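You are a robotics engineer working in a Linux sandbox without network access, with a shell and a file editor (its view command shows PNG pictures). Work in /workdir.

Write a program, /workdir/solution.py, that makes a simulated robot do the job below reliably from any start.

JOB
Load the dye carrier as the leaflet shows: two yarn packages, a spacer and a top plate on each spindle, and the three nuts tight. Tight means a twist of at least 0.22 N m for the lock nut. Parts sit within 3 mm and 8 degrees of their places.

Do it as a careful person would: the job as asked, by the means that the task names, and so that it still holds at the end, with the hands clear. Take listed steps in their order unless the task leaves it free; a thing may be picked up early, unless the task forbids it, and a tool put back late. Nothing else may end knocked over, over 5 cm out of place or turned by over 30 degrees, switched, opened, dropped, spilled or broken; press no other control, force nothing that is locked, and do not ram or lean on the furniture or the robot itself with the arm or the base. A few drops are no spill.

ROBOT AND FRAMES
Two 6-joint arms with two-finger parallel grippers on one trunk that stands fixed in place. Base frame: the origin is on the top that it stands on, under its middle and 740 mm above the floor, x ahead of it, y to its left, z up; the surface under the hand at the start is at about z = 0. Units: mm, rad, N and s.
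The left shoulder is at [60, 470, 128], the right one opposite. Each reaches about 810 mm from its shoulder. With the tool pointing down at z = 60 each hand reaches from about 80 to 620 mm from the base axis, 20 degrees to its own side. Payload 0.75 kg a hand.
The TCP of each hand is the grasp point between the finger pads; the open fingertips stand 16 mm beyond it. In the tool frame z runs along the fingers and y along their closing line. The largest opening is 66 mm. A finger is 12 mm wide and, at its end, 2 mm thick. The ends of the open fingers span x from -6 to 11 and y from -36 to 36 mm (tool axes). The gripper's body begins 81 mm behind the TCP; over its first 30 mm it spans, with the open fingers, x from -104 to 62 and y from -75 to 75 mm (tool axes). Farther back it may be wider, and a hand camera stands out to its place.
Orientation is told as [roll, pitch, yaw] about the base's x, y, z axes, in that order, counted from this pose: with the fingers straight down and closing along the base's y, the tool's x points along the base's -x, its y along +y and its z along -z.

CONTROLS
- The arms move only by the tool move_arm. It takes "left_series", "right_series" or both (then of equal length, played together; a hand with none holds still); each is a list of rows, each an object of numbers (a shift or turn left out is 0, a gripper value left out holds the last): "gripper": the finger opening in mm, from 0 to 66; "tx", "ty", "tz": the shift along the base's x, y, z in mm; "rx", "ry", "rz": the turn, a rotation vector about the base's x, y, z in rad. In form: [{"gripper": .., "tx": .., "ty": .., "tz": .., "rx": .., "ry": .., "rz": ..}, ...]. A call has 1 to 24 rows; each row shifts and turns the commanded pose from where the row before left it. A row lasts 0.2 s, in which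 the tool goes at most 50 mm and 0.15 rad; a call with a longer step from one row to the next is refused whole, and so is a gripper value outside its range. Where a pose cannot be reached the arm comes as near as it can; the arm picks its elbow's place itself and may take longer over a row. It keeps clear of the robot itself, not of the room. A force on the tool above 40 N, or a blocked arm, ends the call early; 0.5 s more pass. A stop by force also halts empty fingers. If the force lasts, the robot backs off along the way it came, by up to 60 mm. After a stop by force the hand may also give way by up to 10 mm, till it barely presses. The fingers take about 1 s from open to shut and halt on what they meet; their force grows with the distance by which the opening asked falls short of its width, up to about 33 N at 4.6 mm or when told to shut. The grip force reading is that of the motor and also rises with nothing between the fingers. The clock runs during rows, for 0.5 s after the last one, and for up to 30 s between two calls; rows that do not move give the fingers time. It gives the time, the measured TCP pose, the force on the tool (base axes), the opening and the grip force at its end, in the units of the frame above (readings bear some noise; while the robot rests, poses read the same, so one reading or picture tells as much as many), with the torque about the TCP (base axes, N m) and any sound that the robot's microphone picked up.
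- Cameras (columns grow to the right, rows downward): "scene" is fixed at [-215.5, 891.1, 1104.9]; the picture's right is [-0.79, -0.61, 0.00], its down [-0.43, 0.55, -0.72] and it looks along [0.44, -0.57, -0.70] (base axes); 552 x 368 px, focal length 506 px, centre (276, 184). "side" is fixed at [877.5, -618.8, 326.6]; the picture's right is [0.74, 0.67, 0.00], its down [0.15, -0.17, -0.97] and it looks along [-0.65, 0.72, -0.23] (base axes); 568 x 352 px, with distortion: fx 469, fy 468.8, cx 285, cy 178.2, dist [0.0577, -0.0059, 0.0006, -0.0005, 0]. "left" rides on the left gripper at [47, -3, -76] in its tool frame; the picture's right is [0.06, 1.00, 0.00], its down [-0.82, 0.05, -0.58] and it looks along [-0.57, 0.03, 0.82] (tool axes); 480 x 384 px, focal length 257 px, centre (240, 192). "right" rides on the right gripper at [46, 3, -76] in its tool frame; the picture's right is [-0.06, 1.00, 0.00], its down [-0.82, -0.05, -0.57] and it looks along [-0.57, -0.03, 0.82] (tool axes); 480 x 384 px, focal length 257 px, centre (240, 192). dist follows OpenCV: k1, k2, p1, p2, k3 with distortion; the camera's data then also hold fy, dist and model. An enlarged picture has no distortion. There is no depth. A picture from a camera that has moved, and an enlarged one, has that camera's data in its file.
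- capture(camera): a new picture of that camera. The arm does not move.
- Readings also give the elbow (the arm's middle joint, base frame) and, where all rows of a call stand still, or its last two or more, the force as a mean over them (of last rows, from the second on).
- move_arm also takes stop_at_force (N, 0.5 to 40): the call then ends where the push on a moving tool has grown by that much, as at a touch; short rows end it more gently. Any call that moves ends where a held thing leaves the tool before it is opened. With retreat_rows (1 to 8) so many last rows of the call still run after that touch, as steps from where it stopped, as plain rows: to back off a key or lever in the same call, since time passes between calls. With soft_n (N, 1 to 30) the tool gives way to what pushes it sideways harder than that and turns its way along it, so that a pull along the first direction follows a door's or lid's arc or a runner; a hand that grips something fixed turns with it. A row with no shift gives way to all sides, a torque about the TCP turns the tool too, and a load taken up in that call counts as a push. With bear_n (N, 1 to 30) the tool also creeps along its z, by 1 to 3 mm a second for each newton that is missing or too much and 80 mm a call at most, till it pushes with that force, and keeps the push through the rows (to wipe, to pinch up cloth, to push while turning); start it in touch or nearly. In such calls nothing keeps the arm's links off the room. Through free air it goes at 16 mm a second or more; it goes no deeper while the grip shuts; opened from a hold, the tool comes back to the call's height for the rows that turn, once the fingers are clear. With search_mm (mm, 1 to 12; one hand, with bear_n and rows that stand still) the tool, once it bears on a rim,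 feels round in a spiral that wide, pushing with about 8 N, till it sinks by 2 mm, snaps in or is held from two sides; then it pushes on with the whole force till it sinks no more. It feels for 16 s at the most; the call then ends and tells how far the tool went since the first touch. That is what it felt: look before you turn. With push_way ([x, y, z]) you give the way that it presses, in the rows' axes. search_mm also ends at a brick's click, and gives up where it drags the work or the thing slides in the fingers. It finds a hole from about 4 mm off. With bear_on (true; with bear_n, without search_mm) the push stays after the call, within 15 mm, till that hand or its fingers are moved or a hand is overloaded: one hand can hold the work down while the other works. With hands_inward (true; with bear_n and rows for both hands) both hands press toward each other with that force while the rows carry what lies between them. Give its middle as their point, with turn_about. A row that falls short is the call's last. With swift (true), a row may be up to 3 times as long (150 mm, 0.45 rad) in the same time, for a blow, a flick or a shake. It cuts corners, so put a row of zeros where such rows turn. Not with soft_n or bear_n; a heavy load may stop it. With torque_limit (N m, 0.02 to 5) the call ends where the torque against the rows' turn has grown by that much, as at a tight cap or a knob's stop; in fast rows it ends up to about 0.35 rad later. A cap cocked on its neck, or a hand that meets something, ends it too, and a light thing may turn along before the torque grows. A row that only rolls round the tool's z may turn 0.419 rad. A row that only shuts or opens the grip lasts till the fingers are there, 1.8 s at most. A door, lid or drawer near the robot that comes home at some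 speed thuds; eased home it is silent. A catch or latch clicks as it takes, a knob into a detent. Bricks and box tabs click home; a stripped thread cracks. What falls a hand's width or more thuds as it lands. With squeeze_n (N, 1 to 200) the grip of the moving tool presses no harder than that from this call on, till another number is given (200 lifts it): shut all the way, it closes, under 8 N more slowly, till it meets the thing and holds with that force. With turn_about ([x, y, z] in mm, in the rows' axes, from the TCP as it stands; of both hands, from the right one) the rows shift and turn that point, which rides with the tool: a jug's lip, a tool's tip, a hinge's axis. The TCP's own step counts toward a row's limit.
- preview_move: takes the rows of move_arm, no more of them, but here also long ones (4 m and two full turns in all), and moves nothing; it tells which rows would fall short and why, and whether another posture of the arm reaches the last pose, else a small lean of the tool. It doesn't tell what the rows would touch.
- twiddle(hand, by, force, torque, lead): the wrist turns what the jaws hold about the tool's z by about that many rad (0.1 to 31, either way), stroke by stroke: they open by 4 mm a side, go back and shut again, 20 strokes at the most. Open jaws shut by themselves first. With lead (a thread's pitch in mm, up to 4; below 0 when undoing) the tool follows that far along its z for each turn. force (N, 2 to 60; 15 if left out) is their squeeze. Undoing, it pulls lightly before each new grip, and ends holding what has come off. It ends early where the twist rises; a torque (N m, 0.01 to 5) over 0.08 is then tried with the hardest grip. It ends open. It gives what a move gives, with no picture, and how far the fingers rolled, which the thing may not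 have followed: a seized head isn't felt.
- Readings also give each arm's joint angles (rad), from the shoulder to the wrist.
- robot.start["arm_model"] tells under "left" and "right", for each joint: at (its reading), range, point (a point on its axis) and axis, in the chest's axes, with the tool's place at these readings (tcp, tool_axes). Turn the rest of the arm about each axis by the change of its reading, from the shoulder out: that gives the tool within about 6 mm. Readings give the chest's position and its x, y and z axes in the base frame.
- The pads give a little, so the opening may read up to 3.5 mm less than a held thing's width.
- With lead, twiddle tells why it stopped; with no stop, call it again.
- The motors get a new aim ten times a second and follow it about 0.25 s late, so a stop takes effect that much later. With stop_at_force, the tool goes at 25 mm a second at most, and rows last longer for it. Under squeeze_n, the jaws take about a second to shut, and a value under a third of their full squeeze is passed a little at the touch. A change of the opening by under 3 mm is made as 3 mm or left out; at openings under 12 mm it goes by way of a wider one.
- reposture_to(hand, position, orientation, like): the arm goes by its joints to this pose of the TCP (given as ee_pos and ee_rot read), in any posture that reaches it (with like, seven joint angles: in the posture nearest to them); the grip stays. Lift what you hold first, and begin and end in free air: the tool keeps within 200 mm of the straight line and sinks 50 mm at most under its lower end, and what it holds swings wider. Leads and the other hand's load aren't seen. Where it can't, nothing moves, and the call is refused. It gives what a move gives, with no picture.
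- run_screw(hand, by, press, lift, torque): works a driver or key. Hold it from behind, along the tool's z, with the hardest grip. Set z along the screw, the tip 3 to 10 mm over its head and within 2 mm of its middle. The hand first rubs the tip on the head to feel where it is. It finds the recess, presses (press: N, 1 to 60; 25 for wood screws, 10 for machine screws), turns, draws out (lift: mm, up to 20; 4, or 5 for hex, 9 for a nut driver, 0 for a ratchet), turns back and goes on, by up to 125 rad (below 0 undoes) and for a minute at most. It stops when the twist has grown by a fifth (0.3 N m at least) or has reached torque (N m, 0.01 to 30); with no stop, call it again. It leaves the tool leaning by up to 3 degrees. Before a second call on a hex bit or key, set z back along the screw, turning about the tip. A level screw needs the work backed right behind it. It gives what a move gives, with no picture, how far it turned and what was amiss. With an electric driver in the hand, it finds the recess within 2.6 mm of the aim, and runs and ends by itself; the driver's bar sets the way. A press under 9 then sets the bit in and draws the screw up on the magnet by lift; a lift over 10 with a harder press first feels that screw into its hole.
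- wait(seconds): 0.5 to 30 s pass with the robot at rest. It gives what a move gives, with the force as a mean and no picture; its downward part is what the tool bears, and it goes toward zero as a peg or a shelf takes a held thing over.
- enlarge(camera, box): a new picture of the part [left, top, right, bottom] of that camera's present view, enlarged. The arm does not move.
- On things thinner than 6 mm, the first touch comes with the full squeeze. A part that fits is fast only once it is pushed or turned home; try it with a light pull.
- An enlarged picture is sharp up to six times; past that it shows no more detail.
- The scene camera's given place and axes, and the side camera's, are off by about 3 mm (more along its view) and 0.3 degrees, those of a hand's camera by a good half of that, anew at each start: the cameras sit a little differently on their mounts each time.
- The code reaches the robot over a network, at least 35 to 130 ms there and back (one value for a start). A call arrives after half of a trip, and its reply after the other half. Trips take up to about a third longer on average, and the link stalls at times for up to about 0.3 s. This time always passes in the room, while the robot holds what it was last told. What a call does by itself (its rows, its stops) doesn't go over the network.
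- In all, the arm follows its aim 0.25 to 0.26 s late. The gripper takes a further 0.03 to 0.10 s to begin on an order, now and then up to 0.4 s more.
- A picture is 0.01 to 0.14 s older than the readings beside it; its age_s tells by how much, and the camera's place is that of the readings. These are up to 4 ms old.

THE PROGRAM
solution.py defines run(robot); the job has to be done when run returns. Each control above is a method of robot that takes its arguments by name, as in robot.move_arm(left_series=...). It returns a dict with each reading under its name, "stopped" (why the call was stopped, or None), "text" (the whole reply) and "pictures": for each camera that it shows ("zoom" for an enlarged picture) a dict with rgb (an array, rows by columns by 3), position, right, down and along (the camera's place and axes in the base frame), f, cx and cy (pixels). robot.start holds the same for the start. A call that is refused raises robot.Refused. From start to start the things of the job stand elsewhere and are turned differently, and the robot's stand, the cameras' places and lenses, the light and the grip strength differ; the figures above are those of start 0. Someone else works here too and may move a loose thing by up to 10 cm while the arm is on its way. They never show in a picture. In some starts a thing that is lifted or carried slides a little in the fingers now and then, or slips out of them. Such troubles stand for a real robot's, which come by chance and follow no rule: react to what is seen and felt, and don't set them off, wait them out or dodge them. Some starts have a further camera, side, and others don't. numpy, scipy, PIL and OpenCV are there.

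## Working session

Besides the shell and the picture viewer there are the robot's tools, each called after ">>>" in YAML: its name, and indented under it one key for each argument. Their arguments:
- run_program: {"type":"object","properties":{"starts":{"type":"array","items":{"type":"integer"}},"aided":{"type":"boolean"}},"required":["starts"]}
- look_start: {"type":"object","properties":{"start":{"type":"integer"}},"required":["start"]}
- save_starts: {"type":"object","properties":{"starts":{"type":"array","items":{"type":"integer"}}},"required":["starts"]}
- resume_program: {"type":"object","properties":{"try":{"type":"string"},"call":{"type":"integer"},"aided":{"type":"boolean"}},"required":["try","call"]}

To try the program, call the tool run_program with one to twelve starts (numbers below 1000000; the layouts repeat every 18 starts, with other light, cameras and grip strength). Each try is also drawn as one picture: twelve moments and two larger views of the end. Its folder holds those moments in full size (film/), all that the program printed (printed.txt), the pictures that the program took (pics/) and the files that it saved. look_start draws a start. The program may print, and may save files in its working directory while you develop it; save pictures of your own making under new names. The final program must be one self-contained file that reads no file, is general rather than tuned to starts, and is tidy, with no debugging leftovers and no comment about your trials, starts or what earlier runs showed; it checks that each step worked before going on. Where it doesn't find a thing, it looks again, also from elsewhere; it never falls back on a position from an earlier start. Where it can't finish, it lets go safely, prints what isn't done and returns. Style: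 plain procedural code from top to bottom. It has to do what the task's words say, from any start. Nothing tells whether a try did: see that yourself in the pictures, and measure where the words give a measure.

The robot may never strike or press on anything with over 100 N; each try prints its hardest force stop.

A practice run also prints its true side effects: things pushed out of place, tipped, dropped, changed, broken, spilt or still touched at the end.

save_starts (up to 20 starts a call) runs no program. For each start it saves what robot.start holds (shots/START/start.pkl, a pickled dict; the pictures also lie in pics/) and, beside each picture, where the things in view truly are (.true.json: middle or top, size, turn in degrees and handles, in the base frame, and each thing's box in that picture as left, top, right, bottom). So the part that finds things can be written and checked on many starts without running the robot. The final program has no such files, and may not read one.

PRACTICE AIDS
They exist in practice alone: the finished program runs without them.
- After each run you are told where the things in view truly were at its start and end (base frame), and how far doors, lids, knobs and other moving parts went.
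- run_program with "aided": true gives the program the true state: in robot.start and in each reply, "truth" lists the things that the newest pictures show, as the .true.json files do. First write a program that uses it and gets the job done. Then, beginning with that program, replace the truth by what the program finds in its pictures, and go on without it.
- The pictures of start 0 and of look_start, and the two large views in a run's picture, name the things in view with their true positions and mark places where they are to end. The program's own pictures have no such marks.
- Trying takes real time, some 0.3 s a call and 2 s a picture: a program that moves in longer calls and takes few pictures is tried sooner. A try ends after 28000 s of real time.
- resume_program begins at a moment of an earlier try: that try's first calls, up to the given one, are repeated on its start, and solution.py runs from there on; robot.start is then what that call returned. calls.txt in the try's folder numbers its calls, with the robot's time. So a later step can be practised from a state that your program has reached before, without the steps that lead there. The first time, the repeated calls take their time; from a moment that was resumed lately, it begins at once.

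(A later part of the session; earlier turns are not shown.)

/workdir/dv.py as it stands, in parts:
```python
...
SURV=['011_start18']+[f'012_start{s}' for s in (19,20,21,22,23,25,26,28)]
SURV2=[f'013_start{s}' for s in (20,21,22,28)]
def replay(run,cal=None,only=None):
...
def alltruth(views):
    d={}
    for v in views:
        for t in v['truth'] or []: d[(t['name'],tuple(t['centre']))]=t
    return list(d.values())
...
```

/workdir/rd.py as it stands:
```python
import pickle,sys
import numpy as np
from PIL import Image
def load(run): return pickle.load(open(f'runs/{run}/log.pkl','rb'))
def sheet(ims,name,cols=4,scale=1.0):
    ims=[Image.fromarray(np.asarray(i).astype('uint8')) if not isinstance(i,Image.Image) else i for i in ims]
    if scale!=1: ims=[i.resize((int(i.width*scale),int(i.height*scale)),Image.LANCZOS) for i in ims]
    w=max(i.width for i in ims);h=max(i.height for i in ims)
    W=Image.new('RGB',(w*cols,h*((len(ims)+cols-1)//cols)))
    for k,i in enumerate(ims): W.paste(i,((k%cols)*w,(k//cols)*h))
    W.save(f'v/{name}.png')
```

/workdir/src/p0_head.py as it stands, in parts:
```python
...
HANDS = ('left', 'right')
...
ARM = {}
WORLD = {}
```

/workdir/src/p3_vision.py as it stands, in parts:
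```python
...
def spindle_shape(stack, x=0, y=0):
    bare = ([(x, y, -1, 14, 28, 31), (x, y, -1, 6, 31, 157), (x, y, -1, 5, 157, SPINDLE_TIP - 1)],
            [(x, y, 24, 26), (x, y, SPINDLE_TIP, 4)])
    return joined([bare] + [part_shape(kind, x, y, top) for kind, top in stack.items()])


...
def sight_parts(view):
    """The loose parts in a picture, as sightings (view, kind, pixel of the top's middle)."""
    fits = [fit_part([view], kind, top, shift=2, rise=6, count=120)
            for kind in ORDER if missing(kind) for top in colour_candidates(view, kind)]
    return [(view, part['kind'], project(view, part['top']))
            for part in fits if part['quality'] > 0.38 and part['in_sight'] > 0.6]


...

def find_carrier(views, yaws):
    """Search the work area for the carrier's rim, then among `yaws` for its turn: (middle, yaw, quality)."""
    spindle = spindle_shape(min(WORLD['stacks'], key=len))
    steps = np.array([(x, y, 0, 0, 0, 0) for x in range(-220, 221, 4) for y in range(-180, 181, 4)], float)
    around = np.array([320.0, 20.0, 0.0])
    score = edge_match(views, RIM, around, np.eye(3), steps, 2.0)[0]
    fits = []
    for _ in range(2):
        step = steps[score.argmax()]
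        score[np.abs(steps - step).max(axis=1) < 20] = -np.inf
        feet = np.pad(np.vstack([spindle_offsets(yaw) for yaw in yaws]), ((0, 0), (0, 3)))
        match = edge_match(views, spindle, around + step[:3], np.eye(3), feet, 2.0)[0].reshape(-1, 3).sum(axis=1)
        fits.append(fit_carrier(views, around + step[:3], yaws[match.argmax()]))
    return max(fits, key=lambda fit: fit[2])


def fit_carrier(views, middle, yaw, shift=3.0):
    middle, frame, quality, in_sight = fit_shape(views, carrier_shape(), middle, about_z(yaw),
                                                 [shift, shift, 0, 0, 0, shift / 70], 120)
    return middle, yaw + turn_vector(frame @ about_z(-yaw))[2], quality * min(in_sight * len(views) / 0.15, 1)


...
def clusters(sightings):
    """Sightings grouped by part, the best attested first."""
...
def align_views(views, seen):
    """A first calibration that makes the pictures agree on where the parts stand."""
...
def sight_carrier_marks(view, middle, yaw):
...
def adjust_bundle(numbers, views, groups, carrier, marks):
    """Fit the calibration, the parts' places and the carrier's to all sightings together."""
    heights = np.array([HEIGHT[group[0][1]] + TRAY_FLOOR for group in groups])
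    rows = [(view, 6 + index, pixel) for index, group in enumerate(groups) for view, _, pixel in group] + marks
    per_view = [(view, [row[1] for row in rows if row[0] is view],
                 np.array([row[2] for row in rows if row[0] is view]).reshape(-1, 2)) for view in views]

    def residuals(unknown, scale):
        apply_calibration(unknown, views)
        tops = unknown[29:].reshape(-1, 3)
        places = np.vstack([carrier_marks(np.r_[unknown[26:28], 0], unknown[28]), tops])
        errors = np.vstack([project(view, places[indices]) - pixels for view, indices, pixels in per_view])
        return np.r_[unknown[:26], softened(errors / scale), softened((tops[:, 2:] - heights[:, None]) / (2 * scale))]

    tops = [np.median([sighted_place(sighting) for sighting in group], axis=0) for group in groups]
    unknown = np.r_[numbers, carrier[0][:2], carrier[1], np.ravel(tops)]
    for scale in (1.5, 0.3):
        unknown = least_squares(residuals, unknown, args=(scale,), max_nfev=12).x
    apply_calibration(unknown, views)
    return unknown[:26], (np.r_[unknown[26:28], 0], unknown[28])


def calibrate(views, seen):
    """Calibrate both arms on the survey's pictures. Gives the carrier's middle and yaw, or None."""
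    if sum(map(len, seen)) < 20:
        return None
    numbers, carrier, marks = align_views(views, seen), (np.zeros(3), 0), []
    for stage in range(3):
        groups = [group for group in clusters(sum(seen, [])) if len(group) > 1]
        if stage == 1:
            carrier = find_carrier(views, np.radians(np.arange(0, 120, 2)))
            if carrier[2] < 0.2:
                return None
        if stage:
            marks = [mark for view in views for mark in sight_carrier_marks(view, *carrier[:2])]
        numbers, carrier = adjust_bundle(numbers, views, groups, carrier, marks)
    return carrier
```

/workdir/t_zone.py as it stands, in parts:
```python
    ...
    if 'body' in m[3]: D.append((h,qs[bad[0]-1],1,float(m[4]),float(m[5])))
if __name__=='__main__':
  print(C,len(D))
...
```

```bash
cd /workdir && cut -c1-230 runs/017_start18/printed.txt | head -48; echo; cut -c1-230 runs/018_start18/printed.txt | head -18
```

```text
restored ('016_start18', 159)
  1 241 left 0.00
  6 249   carrier [0.62 0.2  0.  ] -1.01 0.50
  6 249   fit nut [387.75  54.35 183.59] [ 0. -0.  1.] 0.57 1.00
  8 251   carrier [-0.07 -0.23  0.  ] 0.04 0.47
  8 251   fit nut [387.67  54.25 183.05] [-0.  0.  1.] 0.46 0.99
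  9 254 [('dye ', [330.0, 46.0, 90.0], -82.0), ('lock', [387.0, 54.0, 176.0], 154.0)] [ 0.43 -0.38 -4.92]
 10 261   roll [ 0.25  0.8   9.47  3.85 -3.5  -9.18] [ 0.33  1.01 -3.2 ] -0.00 [ 6.7 -7.1  2.9] 27.30 8.00
 11 265   roll [ 0.25 -1.2  -4.53 -0.15  1.5   5.82] [ 0.24 -0.14  1.97] -0.03 [ 3.5 -4.1  1.6] 42.30 0.00
 12 265   carrier [0.26 0.33 0.  ] 0.35 0.51
 12 265   fit nut [388.13  54.46 183.61] [-0. -0.  1.] 0.44 1.00
 12 265 [('dye ', [330.0, 47.0, 90.0], -82.0), ('lock', [387.0, 55.0, 176.0], 179.0)]
 13 270   roll [  2.13   2.8  -15.25  -0.15  12.21 -16.18] [0.75 0.83 2.99] 0.06 [-1.   1.5 -6.3] 29.10 9.10
 14 275   roll [-1.15  2.8   5.75 -0.15 -3.79 10.82] [-0.44 -0.48 -3.17] -0.04 [ 0.2  0.5 -1.9] 42.30 0.10
 15 275   carrier [-0.02 -0.12  0.  ] -0.04 0.49
 15 275   fit nut [387.88  54.34 182.74] [-0. -0.  1.] 0.43 1.00
 15 275 [('dye ', [330.0, 47.0, 90.0], -82.0), ('lock', [388.0, 55.0, 175.0], -147.0)]
 16 280   roll [  1.06  -1.78  11.05   1.85  -7.5  -14.18] [ 0.74  0.79 -2.31] 0.02 [-2.5  3.6 -2.7] 29.10 9.20
 17 284   roll [ 1.06 -3.78 -1.95 -1.15  1.5  11.82] [0.23 0.49 2.58] -0.01 [-3.4  4.5 -3.7] 42.00 0.00
 18 284   carrier [0.18 0.17 0.  ] -0.07 0.49
 18 284   fit nut [388.14  54.54 181.49] [-0.  0.  1.] 0.45 1.00
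 18 284 [('dye ', [330.0, 47.0, 90.0], -82.0), ('lock', [388.0, 55.0, 174.0], -115.0)]
 19 290   roll [ 0.95 -7.39  0.31  1.85 -0.16 -9.18] [0.42 0.87 3.82] 0.04 [-0.4  0.3  0.6] 29.40 8.40
 20 294   roll [ -1.05  -7.39  14.31  -0.15 -11.16  11.82] [-0.71 -0.29 -0.31] 0.02 [ 1.5 -2.1  1.4] 41.40 0.10
 21 294   carrier [-0.    0.13  0.  ] -0.06 0.47
 21 294   fit nut [388.11  54.38 180.33] [-0.  0.  1.] 0.43 0.77
 21 294 [('dye ', [330.0, 47.0, 90.0], -82.0), ('lock', [388.0, 55.0, 173.0], -86.0)]
 22 300   roll [  1.86  -7.49   8.93  -1.15  -5.68 -16.18] [0.25 0.9  1.33] 0.03 [-1.5  2.5  0.7] 29.10 9.20
 23 304   roll [-1.43 -5.49 -7.07 -0.15  5.32  8.82] [-0.85 -0.2   4.98] 0.01 [-3.   4.7 -3.1] 42.00 0.00
 24 304   carrier [-0.26 -0.56  0.  ] 0.23 0.48
 24 304   fit nut [387.78  54.3  178.65] [-0.  0.  1.] 0.54 0.99
 24 304 [('dye ', [330.0, 47.0, 90.0], -82.0), ('lock', [388.0, 55.0, 171.0], -55.0)]
 25 309   roll [  2.4   -7.94   0.45  -1.15  -1.75 -16.18] [0.85 0.85 4.07] 0.02 [-3.8  5.   0. ] 29.10 8.70
 26 313   roll [-0.6  -5.94  0.45 -0.15 -1.75  8.82] [-0.29 -0.19  3.01] 0.03 [-1.4  0.7 -0.3] 42.00 0.10
 27 313   carrier [0.06 0.33 0.  ] -0.27 0.47
 27 313   fit nut [387.88  54.26 177.43] [-0.  0.  1.] 0.51 0.99
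 27 313 [('dye ', [330.0, 47.0, 90.0], -82.0), ('lock', [388.0, 55.0, 170.0], -24.0)]
 28 319   roll [  1.18  -2.6    3.91   3.85  -0.55 -12.18] [0.83 1.42 0.22] 0.01 [ 2.7 -1.3  8. ] 29.70 8.00
 29 323   roll [-0.82 -2.6   9.91 -1.15 -3.55  6.82] [-1.07  0.28 -1.55] -0.07 [-2.8  4.6 -2.2] 41.70 0.00
 30 323   carrier [ 0.16 -0.15  0.  ] 0.03 0.47
 30 323   fit nut [387.99  54.25 175.88] [0. 0. 1.] 0.47 0.99
 30 323 [('dye ', [330.0, 47.0, 90.0], -82.0), ('lock', [388.0, 55.0, 169.0], 9.0)]
 31 328   roll [  1.09   2.92   3.75   3.85 -13.9  -12.18] [ 2.63 -0.93 -2.65] 0.03 [-3.5  4.6 -1.7] 29.40 10.10
 32 332   roll [-2.91  2.92 -3.25 -5.15  2.1  11.82] [-1.89 -1.74 -0.58] 0.04 [-1.5  2.7 -1.3] 42.30 0.10
 33 332   carrier [-0.06  0.08  0.  ] 0.33 0.49
 33 332   fit nut [387.93  54.57 174.96] [0. 0. 1.] 0.44 1.00
 33 332 [('dye ', [330.0, 47.0, 90.0], -82.0), ('lock', [388.0, 55.0, 167.0], 64.0)]
 34 337   roll [   16.05     6.33    -5.49    13.85    17.92 -2674.18] [ 7.18  8.94 -1.68] 0.04 [2.  1.1 0.7] 10.80 0.90

restored ('017_start18', 33)
  1 334 left 0.00
  2 334   carrier [0.08 0.28 0.  ] -0.10 0.46
  2 334   fit nut [388.06  54.56 174.56] [-0. -0.  1.] 0.45 1.00
  2 334 [('dye ', [330.0, 47.0, 90.0], -82.0), ('lock', [388.0, 55.0, 167.0], 64.0)]
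  5 336 0.030 -0.001 0.30 [-0.11 -0.23  0.3 ] [-4.2  5.7 -0.3] [388.6   54.54 175.83] 28.50 [('dye ', [330.0, 47.0, 90.0], -82.0), ('lock', [388.0, 55.0, 167.0], 63.0)] [] None
  6 337 0.060 0.025 0.38 [-0.12 -0.25  0.38] [-5.1  6.  -2.4] [388.6   54.54 175.83] 28.50 [('dye ', [330.0, 47.0, 90.0], -82.0), ('lock', [388.0, 55.0, 167.0], 62.0)] [] None
  7 338 0.090 0.053 0.45 [ 0.01 -0.28  0.45] [-2.1  2.8  0.5] [388.6   54.54 175.83] 28.50 [('dye ', [330.0, 47.0, 90.0], -82.0), ('lock', [388.0, 55.0, 167.0], 60.0)] [] None
  9 338 0.120 0.085 0.44 [-0.04 -0.37  0.44] [-4.8  5.6 -1.5] [388.78  54.31 176.42] 28.50 [('dye ', [330.0, 47.0, 90.0], -82.0), ('lock', [388.0, 55.0, 167.0], 59.0)] [] None
 10 339 0.150 0.106 0.51 [-0.08 -0.38  0.51] [-4.3  5.5 -1.2] [388.59  54.55 175.36] 28.50 [('dye ', [330.0, 47.0, 90.0], -82.0), ('lock', [388.0, 55.0, 167.0], 57.0)] [] None
 11 340 0.180 0.135 0.54 [-0.02 -0.28  0.54] [-5.1  6.2 -1.9] [388.62  54.51 176.24] 28.50 [('dye ', [330.0, 47.0, 90.0], -82.0), ('lock', [388.0, 55.0, 167.0], 56.0)] [] None
 13 341 0.210 0.162 0.52 [-0.08 -0.35  0.52] [-5.   5.3 -1.6] [388.43  54.43 176.31] 28.50 [('dye ', [330.0, 47.0, 90.0], -82.0), ('lock', [388.0, 55.0, 167.0], 55.0)] [] None
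 14 342 0.240 0.198 0.48 [-0.11 -0.37  0.48] [-5.1  5.4 -2.2] [388.87  53.89 176.36] 28.50 [('dye ', [330.0, 47.0, 90.0], -82.0), ('lock', [388.0, 55.0, 167.0], 55.0)] [] None
 15 343 0.270 0.224 0.53 [ 0.05 -0.18  0.53] [ 0.2 -1.2 -0.1] [389.05  53.97 175.83] 28.50 [('dye ', [330.0, 47.0, 90.0], -82.0), ('lock', [388.0, 55.0, 167.0], 54.0)] [] None
 17 343 0.300 0.252 0.47 [ 0.14 -0.06  0.47] [ 2.3 -1.8 -0.3] [389.17  53.81 175.83] 28.50 [('dye ', [330.0, 47.0, 90.0], -82.0), ('lock', [388.0, 55.0, 167.0], 53.0)] [] None
 18 344 0.330 0.294 0.46 [-0.11 -0.33  0.46] [-3.1  3.7 -2.3] [388.29  52.98 176.54] 28.50 [('dye ', [330.0, 47.0, 90.0], -82.0), ('lock', [388.0, 55.0, 167.0], 53.0)] [] None
 19 345 0.360 0.329 0.32 [-0.04 -0.27  0.32] [ 4.6 -5.9  1. ] [387.76  51.93 175.47] 28.50 [('dye ', [330.0, 47.0, 90.0], -82.0), ('lock', [388.0, 55.0, 167.0], 52.0)] [] None
 21 346 0.390 0.359 0.33 [-0.24 -0.2   0.33] [-1.9  0.9 -2.2] [387.69  52.02 176.06] 28.50 [('dye ', [330.0, 47.0, 90.0], -82.0), ('lock', [387.0, 55.0, 168.0], 52.0)] [] None
```

```bash
cd /workdir && for r in 014_start18 016_start18 016_start23 016_start30 016_start33; do echo == $r; grep -e ' carrier \[' -e ' again' -e ' tip ' runs/$r/printed.txt | awk '{printf "%s | ", $0} NR%3==0{print ""}' | sed 's/  */ /g; s/carrier/C/g' | cut -c1-200 | head -48; echo; done
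```

```text
== 014_start18
 53 88 tip [ 0.19 -0.11 0.14] 0.62 1.00 | 59 97 C [-0.27 -0.29 0. ] -0.20 0.47 | 73 120 tip [0.22 0.54 0.87] 0.66 1.00 | 
 76 122 tip [ 0.16 -0.11 -0.5 ] 0.63 0.86 | 79 124 tip [-0.03 -0.24 0.47] 0.61 1.00 | 85 132 C [ 0.17 -0.19 0. ] -0.02 0.44 | 
100 160 tip [0. 0. 0.] 0.00 0.00 | 120 183 again [330.38 46.11 0. ] 0.14 0.51 | 125 194 tip [0. 0. 0.] 0.00 0.00 | 
145 217 again [330.27 46.02 0. ] 0.14 0.48 | 150 229 tip [0. 0. 0.] 0.00 0.00 | 170 251 again [330.61 46.2 0. ] 0.14 0.48 | 
175 264 tip [0. 0. 0.] 0.00 0.00 | 195 288 again [330.62 46.14 0. ] 0.14 0.48 | 200 300 tip [0. 0. 0.] 0.00 0.00 | 
220 324 again [330.48 46.09 0. ] 0.14 0.51 | 263 381 again [330.69 46.01 0. ] 0.14 0.45 | 263 381 pick again | 
278 449 tip [-0.73 0.29 0.1 ] 0.63 1.00 | 284 458 C [0.37 0.08 0. ] -0.31 0.45 | 300 486 tip [-1.12 0.34 -1.19] 0.60 1.00 | 
303 488 tip [ 0.21 -0.09 -0.76] 0.60 0.85 | 306 490 tip [-0.08 0.04 -1.29] 0.53 0.83 | 309 491 tip [-0.16 -0.09 -1.57] 0.54 0.65 | 
312 493 tip [ 0.07 0.2 -0.69] 0.61 0.88 | 315 495 tip [-0.08 -0.34 0.04] 0.52 0.66 | 318 497 tip [-0.03 0.33 -0.67] 0.58 0.89 | 
338 521 again [330.92 45.59 0. ] 0.13 0.45 | 343 535 tip [-1.37 1.52 -2.29] 0.64 0.61 | 346 537 tip [ 0.12 -0.34 -1.46] 0.59 0.73 | 
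349 539 tip [-0.01 0.13 -0.74] 0.62 1.00 | 352 541 tip [-0.06 -0.21 -1.19] 0.58 1.00 | 358 549 C [ 0.1 -0.82 0. ] 0.85 0.49 | 
373 578 tip [1.03 0.42 0.16] 0.62 0.87 | 376 580 tip [-0.46 0.36 -0.58] 0.69 0.66 | 379 582 tip [ 0.01 -0.23 -0.77] 0.64 0.55 | 
382 584 tip [ 0.33 -0.25 -0.34] 0.70 0.81 | 388 592 C [-0.78 0.02 0. ] -0.34 0.50 | 404 621 tip [-13.37 1.46 -1.39] 0.77 0.26 | 
407 623 tip [ 0.5 0.07 -1.99] 0.62 0.49 | 410 624 tip [-0.33 -0.27 -1.1 ] 0.64 0.52 | 413 626 tip [ 0.05 0.23 -0.4 ] 0.69 0.55 | 
416 628 tip [-0.41 -0.21 0.08] 0.65 0.90 | 419 630 tip [ 0.08 0.11 -0.3 ] 0.62 0.86 | 425 639 C [ 6.08 -3.43 0. ] -6.97 0.47 | 
441 661 tip [-0.11 -0.68 2.18] 0.44 0.93 | 444 663 tip [0.32 0.18 0.14] 0.61 0.98 | 447 665 tip [-0.36 -0.31 0.58] 0.57 1.00 | 
453 674 C [0.13 0.42 0. ] -0.28 0.45 | 469 700 tip [0.18 0.19 0.39] 0.67 1.00 | 472 702 tip [0.19 0.26 1.73] 0.60 1.00 | 
478 710 C [-0.06 -0.86 0. ] -0.12 0.44 | 493 729 tip [-0.43 0.81 -0.54] 0.70 0.89 | 496 731 tip [-0.05 -0.14 -0.66] 0.71 0.93 | 
499 734 tip [ 0.15 0.1 -2.28] 0.66 0.67 | 502 735 tip [-0.08 0.06 -1.33] 0.73 0.86 | 505 737 tip [ 0.02 -0.11 -0.83] 0.67 0.97 | 
508 739 tip [ 0.41 -0.08 0.08] 0.62 1.00 | 514 747 C [-0.25 -0.12 0. ] 0.01 0.44 | 530 772 tip [-0.65 0.82 -0.58] 0.60 0.85 | 
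533 774 tip [ 0.22 -0.02 -1.29] 0.54 0.85 | 536 776 tip [ 0.95 -1.61 1.06] 0.37 1.00 | 539 778 tip [-1.15 1.78 -0.68] 0.58 0.95 | 
542 780 tip [-0.13 -0.06 -0.32] 0.57 1.00 | 548 788 C [-0.65 -1.57 0. ] 0.97 0.51 | 564 809 tip [ 1. 0.87 -1.63] 0.46 0.64 | 
567 811 tip [-0.23 0.18 0.05] 0.51 1.00 | 570 813 tip [-0.1 0.05 -0.79] 0.52 0.93 | 573 815 tip [ 0.18 -0.27 -1.87] 0.49 1.00 | 
576 817 tip [-0.02 0.13 -0.03] 0.49 1.00 | 582 824 C [-0.48 -0.4 0. ] 0.04 0.57 | 597 849 tip [ 0.18 -0.72 1.1 ] 0.40 1.00 | 
600 852 tip [ 0.02 1.39 -0.95] 0.58 1.00 | 603 853 tip [-0.05 -0.14 -0.74] 0.56 1.00 | 606 855 tip [ 0.08 0.07 -1.06] 0.53 1.00 | 
612 863 C [0.9 0.01 0. ] -0.12 0.53 | 612 863 pick again | 626 887 tip [-0.55 1.01 0.47] 0.21 0.50 | 
646 914 again [322.73 43.32 0. ] 0.02 0.42 | 651 933 tip [-0.61 1.45 -1.06] 0.61 0.63 | 654 935 tip [-0.14 -0.04 -1.26] 0.70 0.44 | 
659 940 C [-0.44 -1.06 0. ] 0.62 0.48 | 668 952 pick again | 678 970 pick again | 
678 970 pick again | 694 997 tip [-0.64 0.91 -2.21] 0.17 0.61 | 714 1022 again [322.69 43.43 0. ] 0.02 0.45 | 
719 1041 tip [-3.41 2.63 -1.11] 0.17 0.38 | 739 1064 again [322.65 43.43 0. ] 0.02 0.43 | 744 1081 tip [ 0.05 -3.21 0.19] 0.27 0.27 | 
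764 1103 again [323. 43.36 0. ] 0.02 0.44 | 769 1120 tip [-1.84 1.1 -1.54] 0.59 0.48 | 772 1121 tip [-0.1 -0.57 -0.4 ] 0.58 0.43 | 
775 1123 tip [-0.23 0.66 -0.96] 0.63 0.47 | 778 1125 tip [ 0.22 -0.07 -1.51] 0.58 0.40 | 781 1126 tip [ 0.16 -0.07 -1.55] 0.58 0.42 | 
786 1131 C [ 0.42 -0.66 0. ] 0.65 0.47 | 795 1145 pick again | 809 1164 tip [ 0.07 -1.95 -2.15] 0.27 0.50 | 
829 1186 again [322.71 43.48 0. ] 0.02 0.44 | 834 1203 tip [-1.07 1.98 -2.15] 0.24 0.46 | 854 1226 again [322.59 43.65 0. ] 0.01 0.46 | 
859 1246 tip [-0.43 1.17 -1.15] 0.48 0.54 | 862 1248 tip [ 0.54 -0.27 -1.41] 0.62 0.52 | 865 1250 tip [-0.22 -0.34 -1.2 ] 0.68 0.56 | 
868 1252 tip [-0. -0.05 -0.45] 0.65 0.45 | 871 1254 tip [-0.04 0.18 -0.6 ] 0.69 0.50 | 876 1258 C [0.03 0.61 0. ] 0.75 0.50 | 

== 016_start18
 48 82 C [ 0.01 -0.12 0. ] -0.45 0.39 | 50 84 tip [-0.03 0.28 0.22] 0.52 1.00 | 52 86 tip [0.12 0.17 0.72] 0.52 1.00 | 
 58 95 C [-0.49 -0.21 0. ] 0.35 0.46 | 70 113 C [0.24 0.57 0. ] 0.70 0.49 | 72 117 tip [-0.28 -0.56 -0.57] 0.61 1.00 | 
 74 119 tip [-0.34 -0.05 -0.28] 0.57 1.00 | 80 126 C [-0.33 0.23 0. ] 0.17 0.51 | 91 143 C [ 1.31 -0.39 0. ] -0.89 0.47 | 
 93 146 tip [-0.15 -0.05 -0.37] 0.51 0.70 | 95 148 tip [ 0.19 -0.05 -0.21] 0.48 1.00 | 97 150 tip [-0.14 -0.05 0.08] 0.51 1.00 | 
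 99 152 tip [0.4 0.2 1.31] 0.55 0.86 | 101 154 tip [-0.14 -0.22 -0.33] 0.52 1.00 | 107 162 C [-0.01 0.32 0. ] -0.16 0.44 | 
117 178 pick again | 128 194 C [-0.33 0.13 0. ] 0.81 0.46 | 130 199 tip [-0.34 0.18 -0.77] 0.55 0.83 | 
132 201 tip [ 0.15 -0.42 -1.1 ] 0.56 1.00 | 134 204 tip [-0.66 0.29 -0.52] 0.57 0.93 | 140 211 C [-0. 0.11 0. ] -0.36 0.52 | 
152 232 C [ 0.49 -0.03 0. ] 0.38 0.53 | 154 236 tip [-0.01 -0.46 -1.66] 0.69 0.82 | 159 240 C [-0.34 0.55 0. ] -0.12 0.54 | 
164 248 C [ 0.97 -0.35 0. ] -0.90 0.49 | 166 250 C [ 0.18 -0.25 0. ] -0.02 0.46 | 

== 016_start23
 49 87 C [-0.45 -0.7 0. ] 0.12 0.40 | 51 91 tip [-0.2 -0.24 -1.95] 0.58 1.00 | 53 93 tip [-0.08 -0.03 -2.22] 0.65 0.88 | 
 55 95 tip [ 0.7 0.5 -2.76] 0.62 1.00 | 61 103 C [-0.86 -0.32 0. ] -0.23 0.49 | 72 121 C [25.1 8.24 0. ] 0.98 0.47 | 
 74 125 tip [ 0.25 -0.01 -1.94] 0.60 1.00 | 80 133 C [-0.26 -0.18 0. ] -0.03 0.48 | 93 155 C [-0.04 0.63 0. ] -3.87 0.13 | 
113 176 again [422.06 -10.7 0. ] 1.90 0.48 | 116 189 C [-1.08 -6.76 0. ] 1.60 0.12 | 135 210 again [421.64 -10.57 0. ] 1.90 0.46 | 
138 220 C [2.08 0.18 0. ] -4.32 0.13 | 157 240 again [421.8 -11.04 0. ] 1.90 0.50 | 160 249 C [-0.03 0.51 0. ] -3.49 0.10 | 
179 269 again [421.56 -10.66 0. ] 1.90 0.46 | 182 278 C [-2.06 1.88 0. ] -0.50 0.13 | 201 298 again [421.84 -10.8 0. ] 1.90 0.51 | 
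240 344 again [398.43 -18.28 0. ] 1.89 0.26 | 251 389 C [-0.45 -0.5 0. ] 0.25 0.35 | 253 393 tip [-1.05 -1.44 -2.2 ] 0.56 0.94 | 
255 396 tip [ 0.76 0.77 -0.88] 0.68 0.90 | 261 404 C [0.39 0.07 0. ] -0.15 0.52 | 272 421 C [17.46 5.54 0. ] -6.39 0.32 | 
274 424 tip [5.35 6.02 0.08] 0.57 0.33 | 276 427 tip [ 2.38 2.35 -0.01] 0.39 0.76 | 278 430 tip [ 0.63 1.87 -3.25] 0.50 1.00 | 
280 432 tip [ 0. -0.2 -3.74] 0.53 1.00 | 286 439 C [-0.37 -0.12 0. ] 0.19 0.48 | 299 457 C [-2.39 -6.22 0. ] 6.76 0.49 | 
301 461 tip [-0.07 0.36 -5.87] 0.49 1.00 | 303 464 tip [-0.57 0.04 -5.33] 0.63 0.78 | 305 467 tip [ 1.62 -0.77 -3.64] 0.55 0.81 | 
307 470 tip [-0.84 0.95 -2.71] 0.59 0.90 | 312 474 C [ 0.85 -1.67 0. ] -0.13 0.51 | 314 478 tip [-0.82 1.8 -5.76] 0.52 0.84 | 
316 480 tip [-0.31 -0.03 -5.32] 0.57 0.93 | 322 486 C [ 0.39 -0.6 0. ] 0.33 0.52 | 326 491 C [-0.34 -0.5 0. ] 0.07 0.50 | 
328 493 C [-0.03 0.16 0. ] -0.05 0.50 | 

== 016_start30
 48 83 C [-0.33 -0.91 0. ] -0.50 0.17 | 67 101 again [207.37 -17.23 0. ] 1.63 0.49 | 70 109 C [-0.46 -0.95 0. ] 0.13 0.16 | 
 89 128 again [207.62 -17.38 0. ] 1.63 0.49 | 92 136 C [-0.59 -0.76 0. ] 0.04 0.17 | 111 155 again [207.57 -17.17 0. ] 1.63 0.50 | 
114 163 C [-0.5 -1.67 0. ] -0.72 0.20 | 133 181 again [207.42 -17.34 0. ] 1.63 0.49 | 136 193 C [-0.6 -0.46 0. ] 0.44 0.17 | 
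155 212 again [207.23 -17.31 0. ] 1.63 0.49 | 198 264 again [207.26 -17.42 0. ] 1.63 0.49 | 209 307 C [ 0.45 -1.34 0. ] -0.14 0.43 | 
211 310 tip [-0.05 -0.03 -1.3 ] 0.64 1.00 | 217 318 C [1.18 0.27 0. ] 0.39 0.49 | 228 337 C [-1.38 1.75 0. ] -0.14 0.50 | 
230 340 tip [ 0.06 -0.66 0.58] 0.60 1.00 | 232 342 tip [ 0.44 0.04 -0.96] 0.68 1.00 | 234 345 tip [-0.56 0.17 0.48] 0.60 1.00 | 
236 348 tip [ 0.71 0.01 -1.88] 0.60 1.00 | 242 356 C [ 0.13 -0.25 0. ] -0.08 0.56 | 254 373 C [-0.38 -0.99 0. ] -0.00 0.27 | 
274 392 again [207.47 -17.23 0. ] 1.63 0.48 | 277 403 C [-0.49 -0.86 0. ] -0.02 0.37 | 279 406 tip [ 0. 0.28 -0.32] 0.66 1.00 | 
285 414 C [ 0. -0.81 0. ] -0.28 0.51 | 296 430 C [0.16 1.13 0. ] 0.09 0.49 | 298 433 tip [ 0.49 -0.04 0.14] 0.60 1.00 | 
300 436 tip [-0.27 0.02 -1.05] 0.61 1.00 | 306 442 C [0.88 0.05 0. ] 0.18 0.56 | 318 458 C [-0.82 0.25 0. ] -0.15 0.50 | 
320 461 tip [ -1.23 -0.27 -10.37] 0.38 1.00 | 322 463 tip [ 1.55 0.11 -1.62] 0.60 0.57 | 324 465 tip [-0.58 0.17 -7.71] 0.36 1.00 | 
329 470 C [ 1.26 -0.3 0. ] 0.08 0.52 | 333 478 C [-0.71 0.01 0. ] 0.13 0.52 | 335 480 C [ 0.67 -0.16 0. ] 0.09 0.51 | 

== 016_start33
 48 85 C [ 0.4 -0.22 0. ] -0.29 0.30 | 50 88 tip [-0.17 0.59 -1.1 ] 0.69 0.56 | 52 91 tip [-0.15 -0.24 -1.78] 0.69 0.78 | 
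 54 93 tip [-0.2 0.06 -1.95] 0.72 0.65 | 60 102 C [-0.04 0.09 0. ] 0.13 0.45 | 72 122 C [ 0.93 -0.5 0. ] -0.59 0.43 | 
 74 125 tip [ 0.27 1.47 -4.52] 0.61 1.00 | 76 128 tip [ 0.17 -0.06 -4.03] 0.58 0.99 | 78 130 tip [-0.01 0.06 -5.08] 0.61 1.00 | 
 84 138 C [ 1.58 -2.42 0. ] 2.89 0.50 | 95 155 C [-1.07 -1.11 0. ] 0.24 0.34 | 97 158 tip [ 0.37 -0.07 -1.41] 0.64 1.00 | 
 99 160 tip [ 0.27 -1.44 -5.11] 0.30 1.00 | 101 163 tip [-0.4 1.4 -0.41] 0.69 0.68 | 103 165 tip [-0.24 0.08 -1.24] 0.66 0.88 | 
109 172 C [-0.06 0.4 0. ] -0.15 0.46 | 122 192 C [ 0.64 -0.23 0. ] -0.27 0.48 | 124 197 tip [ 0.32 0.73 -3.76] 0.50 0.99 | 
126 199 tip [ 0.29 0.15 -0.85] 0.31 0.80 | 132 206 C [-0.29 -0.44 0. ] 0.01 0.57 | 146 230 C [ 0.02 -0.33 0. ] -0.05 0.46 | 
148 234 tip [-0.54 0.41 -1.24] 0.76 0.51 | 150 236 tip [ 0.82 -0.12 -3.15] 0.70 0.59 | 155 241 C [-0.5 0.11 0. ] 0.20 0.52 | 
159 245 C [-0.3 0.03 0. ] -0.00 0.52 | 161 247 C [1.39 1.29 0. ] 0.17 0.52 | 
```

```bash
cd /workdir && grep -v -e '  flat' -e '  fit' -e 'creep' -e ' miss' runs/016_start23/printed.txt | cut -c1-250 | head -75; python3 -c "
from rd import *
L=load('016_start23')
last=None
for i,(n,k,r) in enumerate(L):
    c=[(t['centre'],t['yaw']) for t in r.get('truth',[]) if 'carrier' in t['name']]
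    if c and c!=last: print(i,c); last=c
"
```

```text
 38  42   seen cotton 7 [224.24 266.09  62.27] [-0.25  0.02  0.97] 0.58
 38  42   seen nut 7 [ 248.78 -258.41   17.17] [ 0. -0.  1.] 0.51
 38  42   seen spacer 6 [ 390.84 -264.6    15.46] [-0. -0.  1.] 0.58
 38  42   seen spacer 5 [ 358.9  -357.75   16.48] [ 0. -0.  1.] 0.62
 38  42   seen nut 5 [ 333.66 -167.03   21.35] [-0. -0.  1.] 0.52
 38  42   seen polyester 5 [229.79 378.31  46.64] [-0.16 -0.02  0.99] 0.60
 38  42   seen polyester 4 [477.38 164.1   48.77] [-0.  0.  1.] 0.57
 38  42   seen spacer 4 [ 392.13 -184.79   15.54] [-0.  0.  1.] 0.51
 38  42   seen nut 4 [ 201.39 -401.04   15.8 ] [0. 0. 1.] 0.53
 38  42   seen cotton 4 [406.12 356.2   66.34] [-0.02 -0.07  1.  ] 0.57
 38  42   seen cotton 4 [397.34 183.85  65.48] [-0.  0.  1.] 0.60
 38  42   seen plate 3 [ 474.1  -185.92   19.22] [0. 0. 1.] 0.51
 38  42   seen polyester 3 [443.32 252.35  49.49] [-0. -0.  1.] 0.60
 38  42   seen plate 2 [ 472.11 -345.24   19.66] [ 0. -0.  1.] 0.53
 38  42   seen plate 2 [ 473.2  -265.82   19.27] [ 0. -0.  1.] 0.54
 38  42   seen plate 1 [548.39 142.48  23.79] [ 0.68 -0.05  0.73] 0.32
 38  42   seen plate 1 [550.75 102.06  27.5 ] [0.21 0.04 0.98] 0.10
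 38  42   seen nut 1 [ 310.53 -181.39   10.31] [-0. -0.  1.] 0.15
 38  42   seen plate 1 [229.89 378.27  46.84] [ 0. -0.  1.] 0.52
 38  42 cal (array([-0.1 ,  0.04, -0.29, -5.16,  0.18,  0.71]), array([-0.46, -0.36, -1.01]), np.float64(-0.0006820930695491373)) (array([-0.4 ,  0.19,  0.05, -1.29, -1.29, -2.33]), array([-0.07,  2.05, -2.19]), np.float64(0.001043590221795868))
 38  42 carrier (array([398.37, -18.11,   0.  ]), np.float64(1.889540549583864)) 125 1229
 38  42 [(np.float64(5.985183696921452), 'left', np.float64(0.0), np.float64(0.0)), (np.float64(0.0), 'right', np.float64(0.0), np.float64(0.0)), (np.float64(30.561118810564956), 'right', np.float64(0.24434609527920614), np.float64(0.8726646259971648
 38  42 LOAD cotton 2 27.56 left [224.24 266.09  62.27] 39.00 2.49
 43  78   at [-0.63  0.45 -0.01]
 44  80   width 49.80
 46  82  pick done
 46  82  release 19.93 -1.15 146
 49  87   carrier [-0.45 -0.7   0.  ] 0.12 0.40
 51  91   tip [-0.2  -0.24 -1.95] 0.58 1.00
 53  93   tip [-0.08 -0.03 -2.22] 0.65 0.88
 55  95   tip [ 0.7   0.5  -2.76] 0.62 1.00
 56  97   entry [1.13 0.29 1.64] [ 8.4 -9.   3. ]
 57  97   entry [-0.18 -0.61  1.12]
 58 100   low [-1.   -0.59 11.04] [-1.5  3.4  5.3] 49.50
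 61 103   carrier [-0.86 -0.32  0.  ] -0.23 0.49
 61 103 LOAD spacer 2 7.29 right [ 392.13 -184.79   15.54] 30.00 1.57
 67 115   at [-1.6  -0.47 -0.61]
 68 117   width 44.90
 70 119  pick done
 70 119  release 5.01 1.47 111
 72 121   carrier [25.1   8.24  0.  ] 0.98 0.47
 74 125   tip [ 0.25 -0.01 -1.94] 0.60 1.00
 75 127   entry [-0.29 -0.72 -4.77] [9.5 8.7 3.2]
 76 127   entry [ 0.05 -0.81 -6.1 ]
 77 130   low [-0.31 -0.11  1.28] [3.7 4.8 2.7] 44.90
 80 133   carrier [-0.26 -0.18  0.  ] -0.03 0.48
 80 133 LOAD polyester 2 17.10 left [229.79 378.31  46.64] 42.00 2.62
 86 143   at [ 0.54 -0.29 -0.05]
 87 144   width 50.50
 89 146  pick done
 89 146  release 4.72 -1.11 155
 90 148 refused left [-0.54 -0.18  1.85  0.14  2.06 -0.04] [-0.77  0.37  1.18 -0.2   0.89 -2.7 ]
 93 155   carrier [-0.04  0.63  0.  ] -3.87 0.13
113 176 again [422.06 -10.7    0.  ] 1.90 0.48
114 186  release 5.77 -1.21 150
116 189   carrier [-1.08 -6.76  0.  ] 1.60 0.12
135 210 again [421.64 -10.57   0.  ] 1.90 0.46
136 217  release 2.63 -1.11 145
138 220   carrier [2.08 0.18 0.  ] -4.32 0.13
157 240 again [421.8  -11.04   0.  ] 1.90 0.50
158 246  release 3.20 -1.11 145
160 249   carrier [-0.03  0.51  0.  ] -3.49 0.10
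179 269 again [421.56 -10.66   0.  ] 1.90 0.46
180 275  release 2.95 -1.11 145
182 278   carrier [-2.06  1.88  0.  ] -0.50 0.13
201 298 again [421.84 -10.8    0.  ] 1.90 0.51
240 344 again [398.43 -18.28   0.  ] 1.89 0.26
240 344   seen nut 6 [ 248.29 -259.17   16.8 ] [-0.  0.  1.] 0.50
240 344   seen spacer 5 [ 358.83 -358.67   16.35] [ 0. -0.  1.] 0.61
240 344   seen spacer 5 [ 390.37 -265.45   15.71] [-0. -0.  1.] 0.59
240 344   seen polyester 5 [443.43 252.31  49.69] [-0. -0.  1.] 0.57
240 344   seen cotton 4 [406.28 356.17  66.25] [-0.01 -0.07  1.  ] 0.59
240 344   seen cotton 4 [397.47 184.03  65.67] [-0.  0.  1.] 0.61
240 344   seen polyester 4 [477.7  164.04  48.48] [-0.  0.  1.] 0.51
240 344   seen plate 3 [ 473.03 -186.47   19.45] [0. 0. 1.] 0.60
0 [([412.0, -5.0, 90.0], -100.0)]
341 [([413.0, -5.0, 90.0], -100.0)]
345 [([412.0, -6.0, 91.0], -101.0)]
347 [([413.0, -5.0, 90.0], -101.0)]
```

```bash
cd /workdir && cat t_cal6.py; cat t_first.py; for r in 011_start18 012_start19 013_start20 014_start18 016_start23; do grep -c . runs/$r/calls.txt; grep -c capture runs/$r/calls.txt; done; grep -n "SURVEY = " -A2 runs/01{1_start18,2_start19,3_start20,4_start18,6_start23}/solution.py
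```

```text
from dv import *
DATA=pickle.load(open('/tmp/prep.pkl','rb'))
for run in ('013_start28','013_start20'):
    V,tr,c,n,car,tp,A=DATA[run];ARM.update(A);apply_calibration(n,[])
    yaw=np.radians(c['yaw']+90);yaw+=np.round((car[1]-yaw)/(2*np.pi/3))*2*np.pi/3
    pl=np.vstack([carrier_marks(np.r_[c['centre'][:2],0],yaw),tr[:,:3]]);ok=np.r_[[1]*6,tr[:,3]<1]>0
    for v in V:
        v['slack']=0;v['jitter']=0;place_camera(v);e0,a0=v['eye'],v['axes']
        i=np.array(v['i'],int);k=ok[i]
        if k.sum()<5: continue
        def res(x): v['eye']=e0+x[:3];v['axes']=turn(x[3:])@a0;return (project(v,pl[i[k]])-v['u'][k]).ravel()
        s=least_squares(res,np.zeros(6),loss='soft_l1',f_scale=.4,x_scale='jac')
        print(v['hand'][0],k.sum(),np.degrees(v['joints']).round(),s.x[:3],np.degrees(s.x[3:]),np.hypot(*s.fun.reshape(-1,2).T).round(1))
import dv
from dv import *
dv.VERB=1
V=replay('013_start22');t0=time.time()
seen=[sight_parts(v) for v in V];print(time.time()-t0);car=calibrate(V,seen);print(time.time()-t0);set_carrier(*car);map_loose_parts(V,seen);map_table(V);print(len(WORLD['clutter']),len(WORLD['bare']),time.time()-t0)
for k in ORDER:
    t0=time.time();p=plan_transfer(k,0);print(k,p[0],p[1],p[4],time.time()-t0)
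im=np.zeros((700,1400,3),np.uint8)
for x,y in WORLD['bare']: cv2.circle(im,(int(700-y),int(700-x)),4,(200,200,200),-1)
for x,y,r,t in obstacles(): cv2.circle(im,(int(700-y),int(700-x)),int(r),(0,255,0),1)
sheet([im],'s',1,.6)
for x,y,r,t in WORLD['rims']: cv2.circle(im,(int(700-y),int(700-x)),2,(0,128,255),-1)
sheet([im],'s',1,.6)
print([plan_turning(i) for i in range(3)])
24
12
24
12
36
12
877
254
386
105
runs/011_start18/solution.py:479:SURVEY = [(170, 210, 320, -15, 15), (290, 270, 290, -60, -35), (360, 390, 290, -60, -35),
runs/011_start18/solution.py-480-          (310, 90, 320, -75, -25), (160, 150, 320, -90, -35), (310, 290, 260, -135, -35)]
runs/011_start18/solution.py-481-np.set_printoptions(suppress=True,linewidth=200,precision=2)
--
runs/012_start19/solution.py:479:SURVEY = [(210, 320, 260, 0, -15), (290, 270, 290, -60, -35), (360, 390, 290, -60, -35),
runs/012_start19/solution.py-480-          (310, 90, 320, -75, -25), (160, 150, 320, -90, -35), (310, 290, 260, -135, -35)]
runs/012_start19/solution.py-481-def survey_joints(hand,x,y,z,heading,tilt):
--
runs/013_start20/solution.py:481:SURVEY = [(210, 320, 260, 0, -15), (290, 270, 290, -60, -35), (360, 390, 290, -60, -35),
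runs/013_start20/solution.py-482-          (310, 90, 320, -75, -25), (160, 150, 320, -90, -35), (310, 290, 260, -135, -35)]
runs/013_start20/solution.py-483-def survey_joints(hand,x,y,z,heading,tilt):
--
runs/014_start18/solution.py:995:SURVEY = [(210, 320, 260, 0, -15), (290, 270, 290, -60, -35), (360, 390, 290, -60, -35),
runs/014_start18/solution.py-996-          (310, 90, 320, -75, -25), (160, 150, 320, -90, -35), (310, 290, 260, -135, -35)]
runs/014_start18/solution.py-997-PARKED = (250, 470, 260, 0, 0)
--
runs/016_start23/solution.py:1081:SURVEY = [(210, 320, 260, 0, -15), (290, 270, 290, -60, -35), (360, 390, 290, -60, -35),
runs/016_start23/solution.py-1082-          (310, 90, 320, -75, -25), (160, 150, 320, -90, -35), (310, 290, 260, -135, -35)]
runs/016_start23/solution.py-1083-PARKED = (250, 470, 260, 0, 0)
```

```bash
cd /workdir && cat > t_c7.py <<'E'
import dv,sys
from dv import *
RUNS=SURV[1:]+SURV2+['014_start18','016_start18','016_start23','016_start30','016_start33']
def views_of(run):
    L=load(run);caps=[i for i,(n,k,r) in enumerate(L) if n=='capture'][:12]
    return replay(run,only=[0]+caps)
def one(run):
    V=views_of(run);seen=[sight_parts(v) for v in V]
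    car=calibrate(V,seen)
    T=alltruth(V);c=[t for t in T if 'carrier' in t['name']][0]
    out=[run,car[0][:2]-c['centre'][:2] if car else None]
    for h in HANDS:
        m,y,q=find_carrier([v for v in V if v['hand']==h],car[1]+np.radians(np.arange(-58,60,2)))
        out+=[h,m[:2]-car[0][:2],round(np.degrees(y-car[1]),1),round(q,2),np.degrees(ARM[h]['offsets']).round(1)]
    shared=sum(len({s[0]['hand'] for s in g})==2 for g in clusters(sum(seen,[])))
    print(*out,'shared',shared,flush=True)
if __name__=='__main__':
    for r in RUNS[int(sys.argv[1])::2]: one(r)
E
export OMP_NUM_THREADS=1 OPENBLAS_NUM_THREADS=1; (time python3 t_c7.py 0 > /tmp/a0.txt 2>&1) & python3 t_c7.py 1 > /tmp/a1.txt 2>&1; wait; cat /tmp/a0.txt /tmp/a1.txt
```

```text
012_start19 [ 2.92 -0.46] left [-0.    0.12] -0.1 0.52 [-1.3  0.7 -0.9  3.  -0.2 -1.9] right [-0.14 -0.07] 0.2 0.52 [ 0.6  0.4 -0.2 -1.6 -1.1  0.3] shared 0
012_start21 [0.79 0.88] left [0.12 0.29] -0.0 0.47 [-1.1  0.5 -0.3  2.9 -0.2  0.8] right [-0.08 -0.08] 0.3 0.55 [ 0.9  0.8 -0.9 -1.9  0.1 -0.5] shared 0
012_start23 [ 4.14 -0.46] left [ 0.02 -0.16] 0.2 0.45 [ 2.   0.3 -0.3 -5.1  0.1  0.8] right [ 0.04 -0.03] -0.2 0.49 [ 0.3 -0.1  0.4 -1.3 -1.5 -2.4] shared 1
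012_start26 [-0.51  1.61] left [-0.02  0.27] -0.2 0.51 [-0.1 -0.1  0.5  0.7  0.  -2.5] right [-0.12 -0.46] 0.3 0.51 [ 2.   0.6 -0.4 -4.3 -0.9  4.3] shared 0
013_start20 [-0.02  4.19] left [ 0.   -0.04] 0.1 0.52 [ 1.5 -0.  -0.1 -1.4  1.8 -0.8] right [0.19 0.26] -0.2 0.54 [ 0.2  0.3 -0.3  1.5 -1.9 -0.4] shared 2
013_start22 [-1.31  3.01] left [-0.15  0.02] -0.1 0.47 [-0.5  0.2  0.   2.5  1.3  2.3] right [-0.07 -0.14] 0.1 0.51 [ 0.2  0.1 -0.1  1.  -0.7 -1.8] shared 0
014_start18 [0.45 0.14] left [-0.06  0.19] -0.2 0.46 [-1.2  0.   0.2  2.9 -1.1  0.4] right [-0.29 -0.  ] 0.6 0.52 [ 1.6  0.4 -0.4 -3.3 -1.2 -0.6] shared 0
016_start23 [-13.8  -13.22] left [-0.02 -0.13] 0.0 0.47 [-0.1  0.  -0.3 -5.2  0.2  0.7] right [23.45  7.35] 0.7 0.46 [-0.4  0.2  0.  -1.3 -1.3 -2.3] shared 0
016_start33 [ 7.86 10.16] left [-0.05 -0.04] 0.1 0.44 [ 1.2  0.1  0.1  1.3  1.7 -2.1] right [-0.13 -0.1 ] -0.2 0.52 [ 0.9  0.7 -1.   1.1 -3.4 -3.9] shared 0
012_start20 [0.25 4.11] left [-0.02  0.07] 0.0 0.53 [ 1.4 -0.  -0.  -1.3  1.6 -0.9] right [0.25 0.26] -0.3 0.53 [ 0.2  0.3 -0.3  1.5 -1.8 -0.3] shared 2
012_start22 [-0.31  2.89] left [-0.14 -0.09] -0.0 0.47 [-0.6  0.3 -0.2  2.7  1.4  2.3] right [ 0.08 -0.27] 0.0 0.51 [ 0.2  0.2 -0.1  1.  -0.7 -1.8] shared 0
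012_start25 [ 0.9  -3.91] left [-0.08 -0.13] 0.1 0.48 [ 0.2  0.1 -0.2 -2.  -1.2  2.4] right [-0.01 -0.03] -0.1 0.49 [-0.2  0.3 -0.2 -1.2  1.3 -2.2] shared 1
012_start28 [ 8.39 -4.05] left [-0.04 -0.  ] 0.0 0.5 [-1.1  0.4 -0.8  1.1 -3.4 -3.8] right [0.1  0.04] -0.1 0.52 [-1.8  0.2 -0.1  2.5  0.3 -0.8] shared 1
013_start21 [-0.22  1.09] left [0. 0.] -0.1 0.48 [-1.1  0.2 -0.1  2.8 -0.3  0.9] right [-0.32  0.05] 0.5 0.58 [ 1.   0.5 -0.7 -1.9  0.  -0.5] shared 0
013_start28 [ 8.79 -3.99] left [0.01 0.09] 0.1 0.5 [-1.   0.4 -0.7  1.1 -3.6 -3.7] right [0.12 0.06] -0.0 0.52 [-1.8  0.1  0.   2.5  0.2 -0.8] shared 1
016_start18 [-0.02  0.53] left [0.05 0.17] -0.3 0.45 [-1.2  0.1  0.2  2.9 -1.   0.4] right [-0.24 -0.05] 0.5 0.52 [ 1.6  0.5 -0.5 -3.3 -1.2 -0.5] shared 0
016_start30 [ 9.48 -3.29] left [0.01 0.26] -0.0 0.47 [-1.9  0.7 -0.9  2.6 -4.2 -2.2] right [0.01 0.04] -0.0 0.49 [-0.8  0.3 -0.1 -0.7 -0.1 -3.1] shared 1
real	8m43.722s
user	8m18.471s
sys	0m20.463s
```

```bash
cd /workdir && cp -r src src_v3 && python3 - <<'E'
import re
p='src/p3_vision.py';s=open(p).read()
old=s[s.index('def calibrate(views, seen):'):]
new='''def calibrate(views, seen):
    """Calibrate both arms on the survey's pictures. Gives the carrier's middle and yaw, or None.

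    Each hand finds the carrier by itself; making the two agree ties the arms together.
    """
    by_hand = [[view for view in views if view['hand'] == hand] for hand in HANDS]
    if sum(map(len, seen)) < 20 or min(map(len, by_hand)) < 4:
        return None
    numbers, carrier, marks = align_views(views, seen), (np.zeros(3), 0), []
    for stage in range(3):
        groups, marks = [group for group in clusters(sum(seen, [])) if len(group) > 1], []
        for own in by_hand if stage else []:
            *carrier, quality = find_carrier(own, carrier[1]) if stage == 1 else fit_carrier(own, *carrier)
            if quality < 0.2:
                return None
            marks += [mark for view in own for mark in sight_carrier_marks(view, *carrier)]
        numbers, carrier = adjust_bundle(numbers, views, groups, carrier, marks)
    return carrier if fit_carrier(views, *carrier)[2] > 0.33 else None
'''
s=s.replace(old,new)
s=s.replace('''def find_carrier(views, yaws):
    """Search the work area for the carrier's rim, then among `yaws` for its turn: (middle, yaw, quality)."""
    spindle = spindle_shape(min(WORLD['stacks'], key=len))
''','''def find_carrier(views, near_yaw):
    """Search the work area for the carrier's rim, then for its turn: (middle, yaw, quality)."""
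    spindle = spindle_shape(min(WORLD['stacks'], key=len))
    yaws = near_yaw + np.radians(np.arange(-60, 60, 2))
''')
s=s.replace('for scale in (1.5, 0.3):\n        unknown','for scale in (5, 1.5, 0.3):\n        unknown')
open(p,'w').write(s)
p='t_c7.py';s=open(p).read()
s=s.replace("car[1]+np.radians(np.arange(-58,60,2))","car[1]").replace("m,y,q=find_carrier([v for v in V if v['hand']==h],car[1])","m,y,q=fit_carrier([v for v in V if v['hand']==h],*car)")
s=s.replace("    car=calibrate(V,seen)","    t0=time.time();car=calibrate(V,seen);t0=time.time()-t0").replace("'shared',shared","'shared',shared,round(t0),round(fit_carrier(V,*car)[2],2)")
s=s.replace("for r in RUNS[int(sys.argv[1])::2]: one(r)","for r in (sys.argv[2:] or RUNS)[int(sys.argv[1])::2]: one(r)")
open(p,'w').write(s)
E
export OMP_NUM_THREADS=1 OPENBLAS_NUM_THREADS=1; R="016_start23 016_start33 016_start30 012_start26 012_start19 013_start28"; (time python3 t_c7.py 0 $R > /tmp/a0.txt 2>&1) & python3 t_c7.py 1 $R > /tmp/a1.txt 2>&1; wait; cat /tmp/a0.txt /tmp/a1.txt
```

```text
016_start23 [ 3.27 -0.48] left [-0.02 -0.11] 0.1 0.47 [ 1.9  0.1 -0.3 -5.1  0.2  0.7] right [ 0.06 -0.04] -0.2 0.48 [ 0.3 -0.1  0.3 -1.3 -1.4 -2.5] shared 1 21 0.47
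016_start30 [ 9.56 -3.39] left [0.08 0.27] 0.0 0.47 [-1.8  0.8 -0.8  2.5 -4.4 -2. ] right [-0.    0.02] -0.0 0.49 [-0.8  0.3 -0.1 -0.7 -0.  -3. ] shared 1 18 0.48
012_start19 [ 2.34 -0.56] left [-0.03  0.19] 0.1 0.51 [-1.3  0.7 -0.8  3.  -0.3 -1.9] right [-0.11 -0.07] 0.5 0.52 [ 0.6  0.5 -0.4 -1.6 -1.   0.3] shared 0 18 0.51
016_start33 [7.09 9.34] left [-0.19  0.01] -0.5 0.44 [ 1.   0.   0.1  1.4  1.7 -2.1] right [-0.1   0.08] -0.6 0.51 [ 1.   0.8 -1.1  1.  -3.2 -3.8] shared 0 19 0.48
012_start26 [-0.44  1.49] left [-0.11  0.34] -0.3 0.51 [-0.1 -0.   0.5  0.7  0.  -2.4] right [-0.27 -0.38] 0.2 0.51 [ 2.   0.6 -0.3 -4.3 -0.9  4.3] shared 0 19 0.5
013_start28 [ 8.89 -3.63] left [-0.05  0.  ] 0.2 0.49 [-0.9  0.4 -1.   1.  -3.1 -3.8] right [-0.01  0.01] 0.0 0.52 [-1.7 -0.1  0.1  2.4  0.1 -0.7] shared 1 18 0.5
real	2m39.028s
user	2m30.551s
sys	0m6.356s
```

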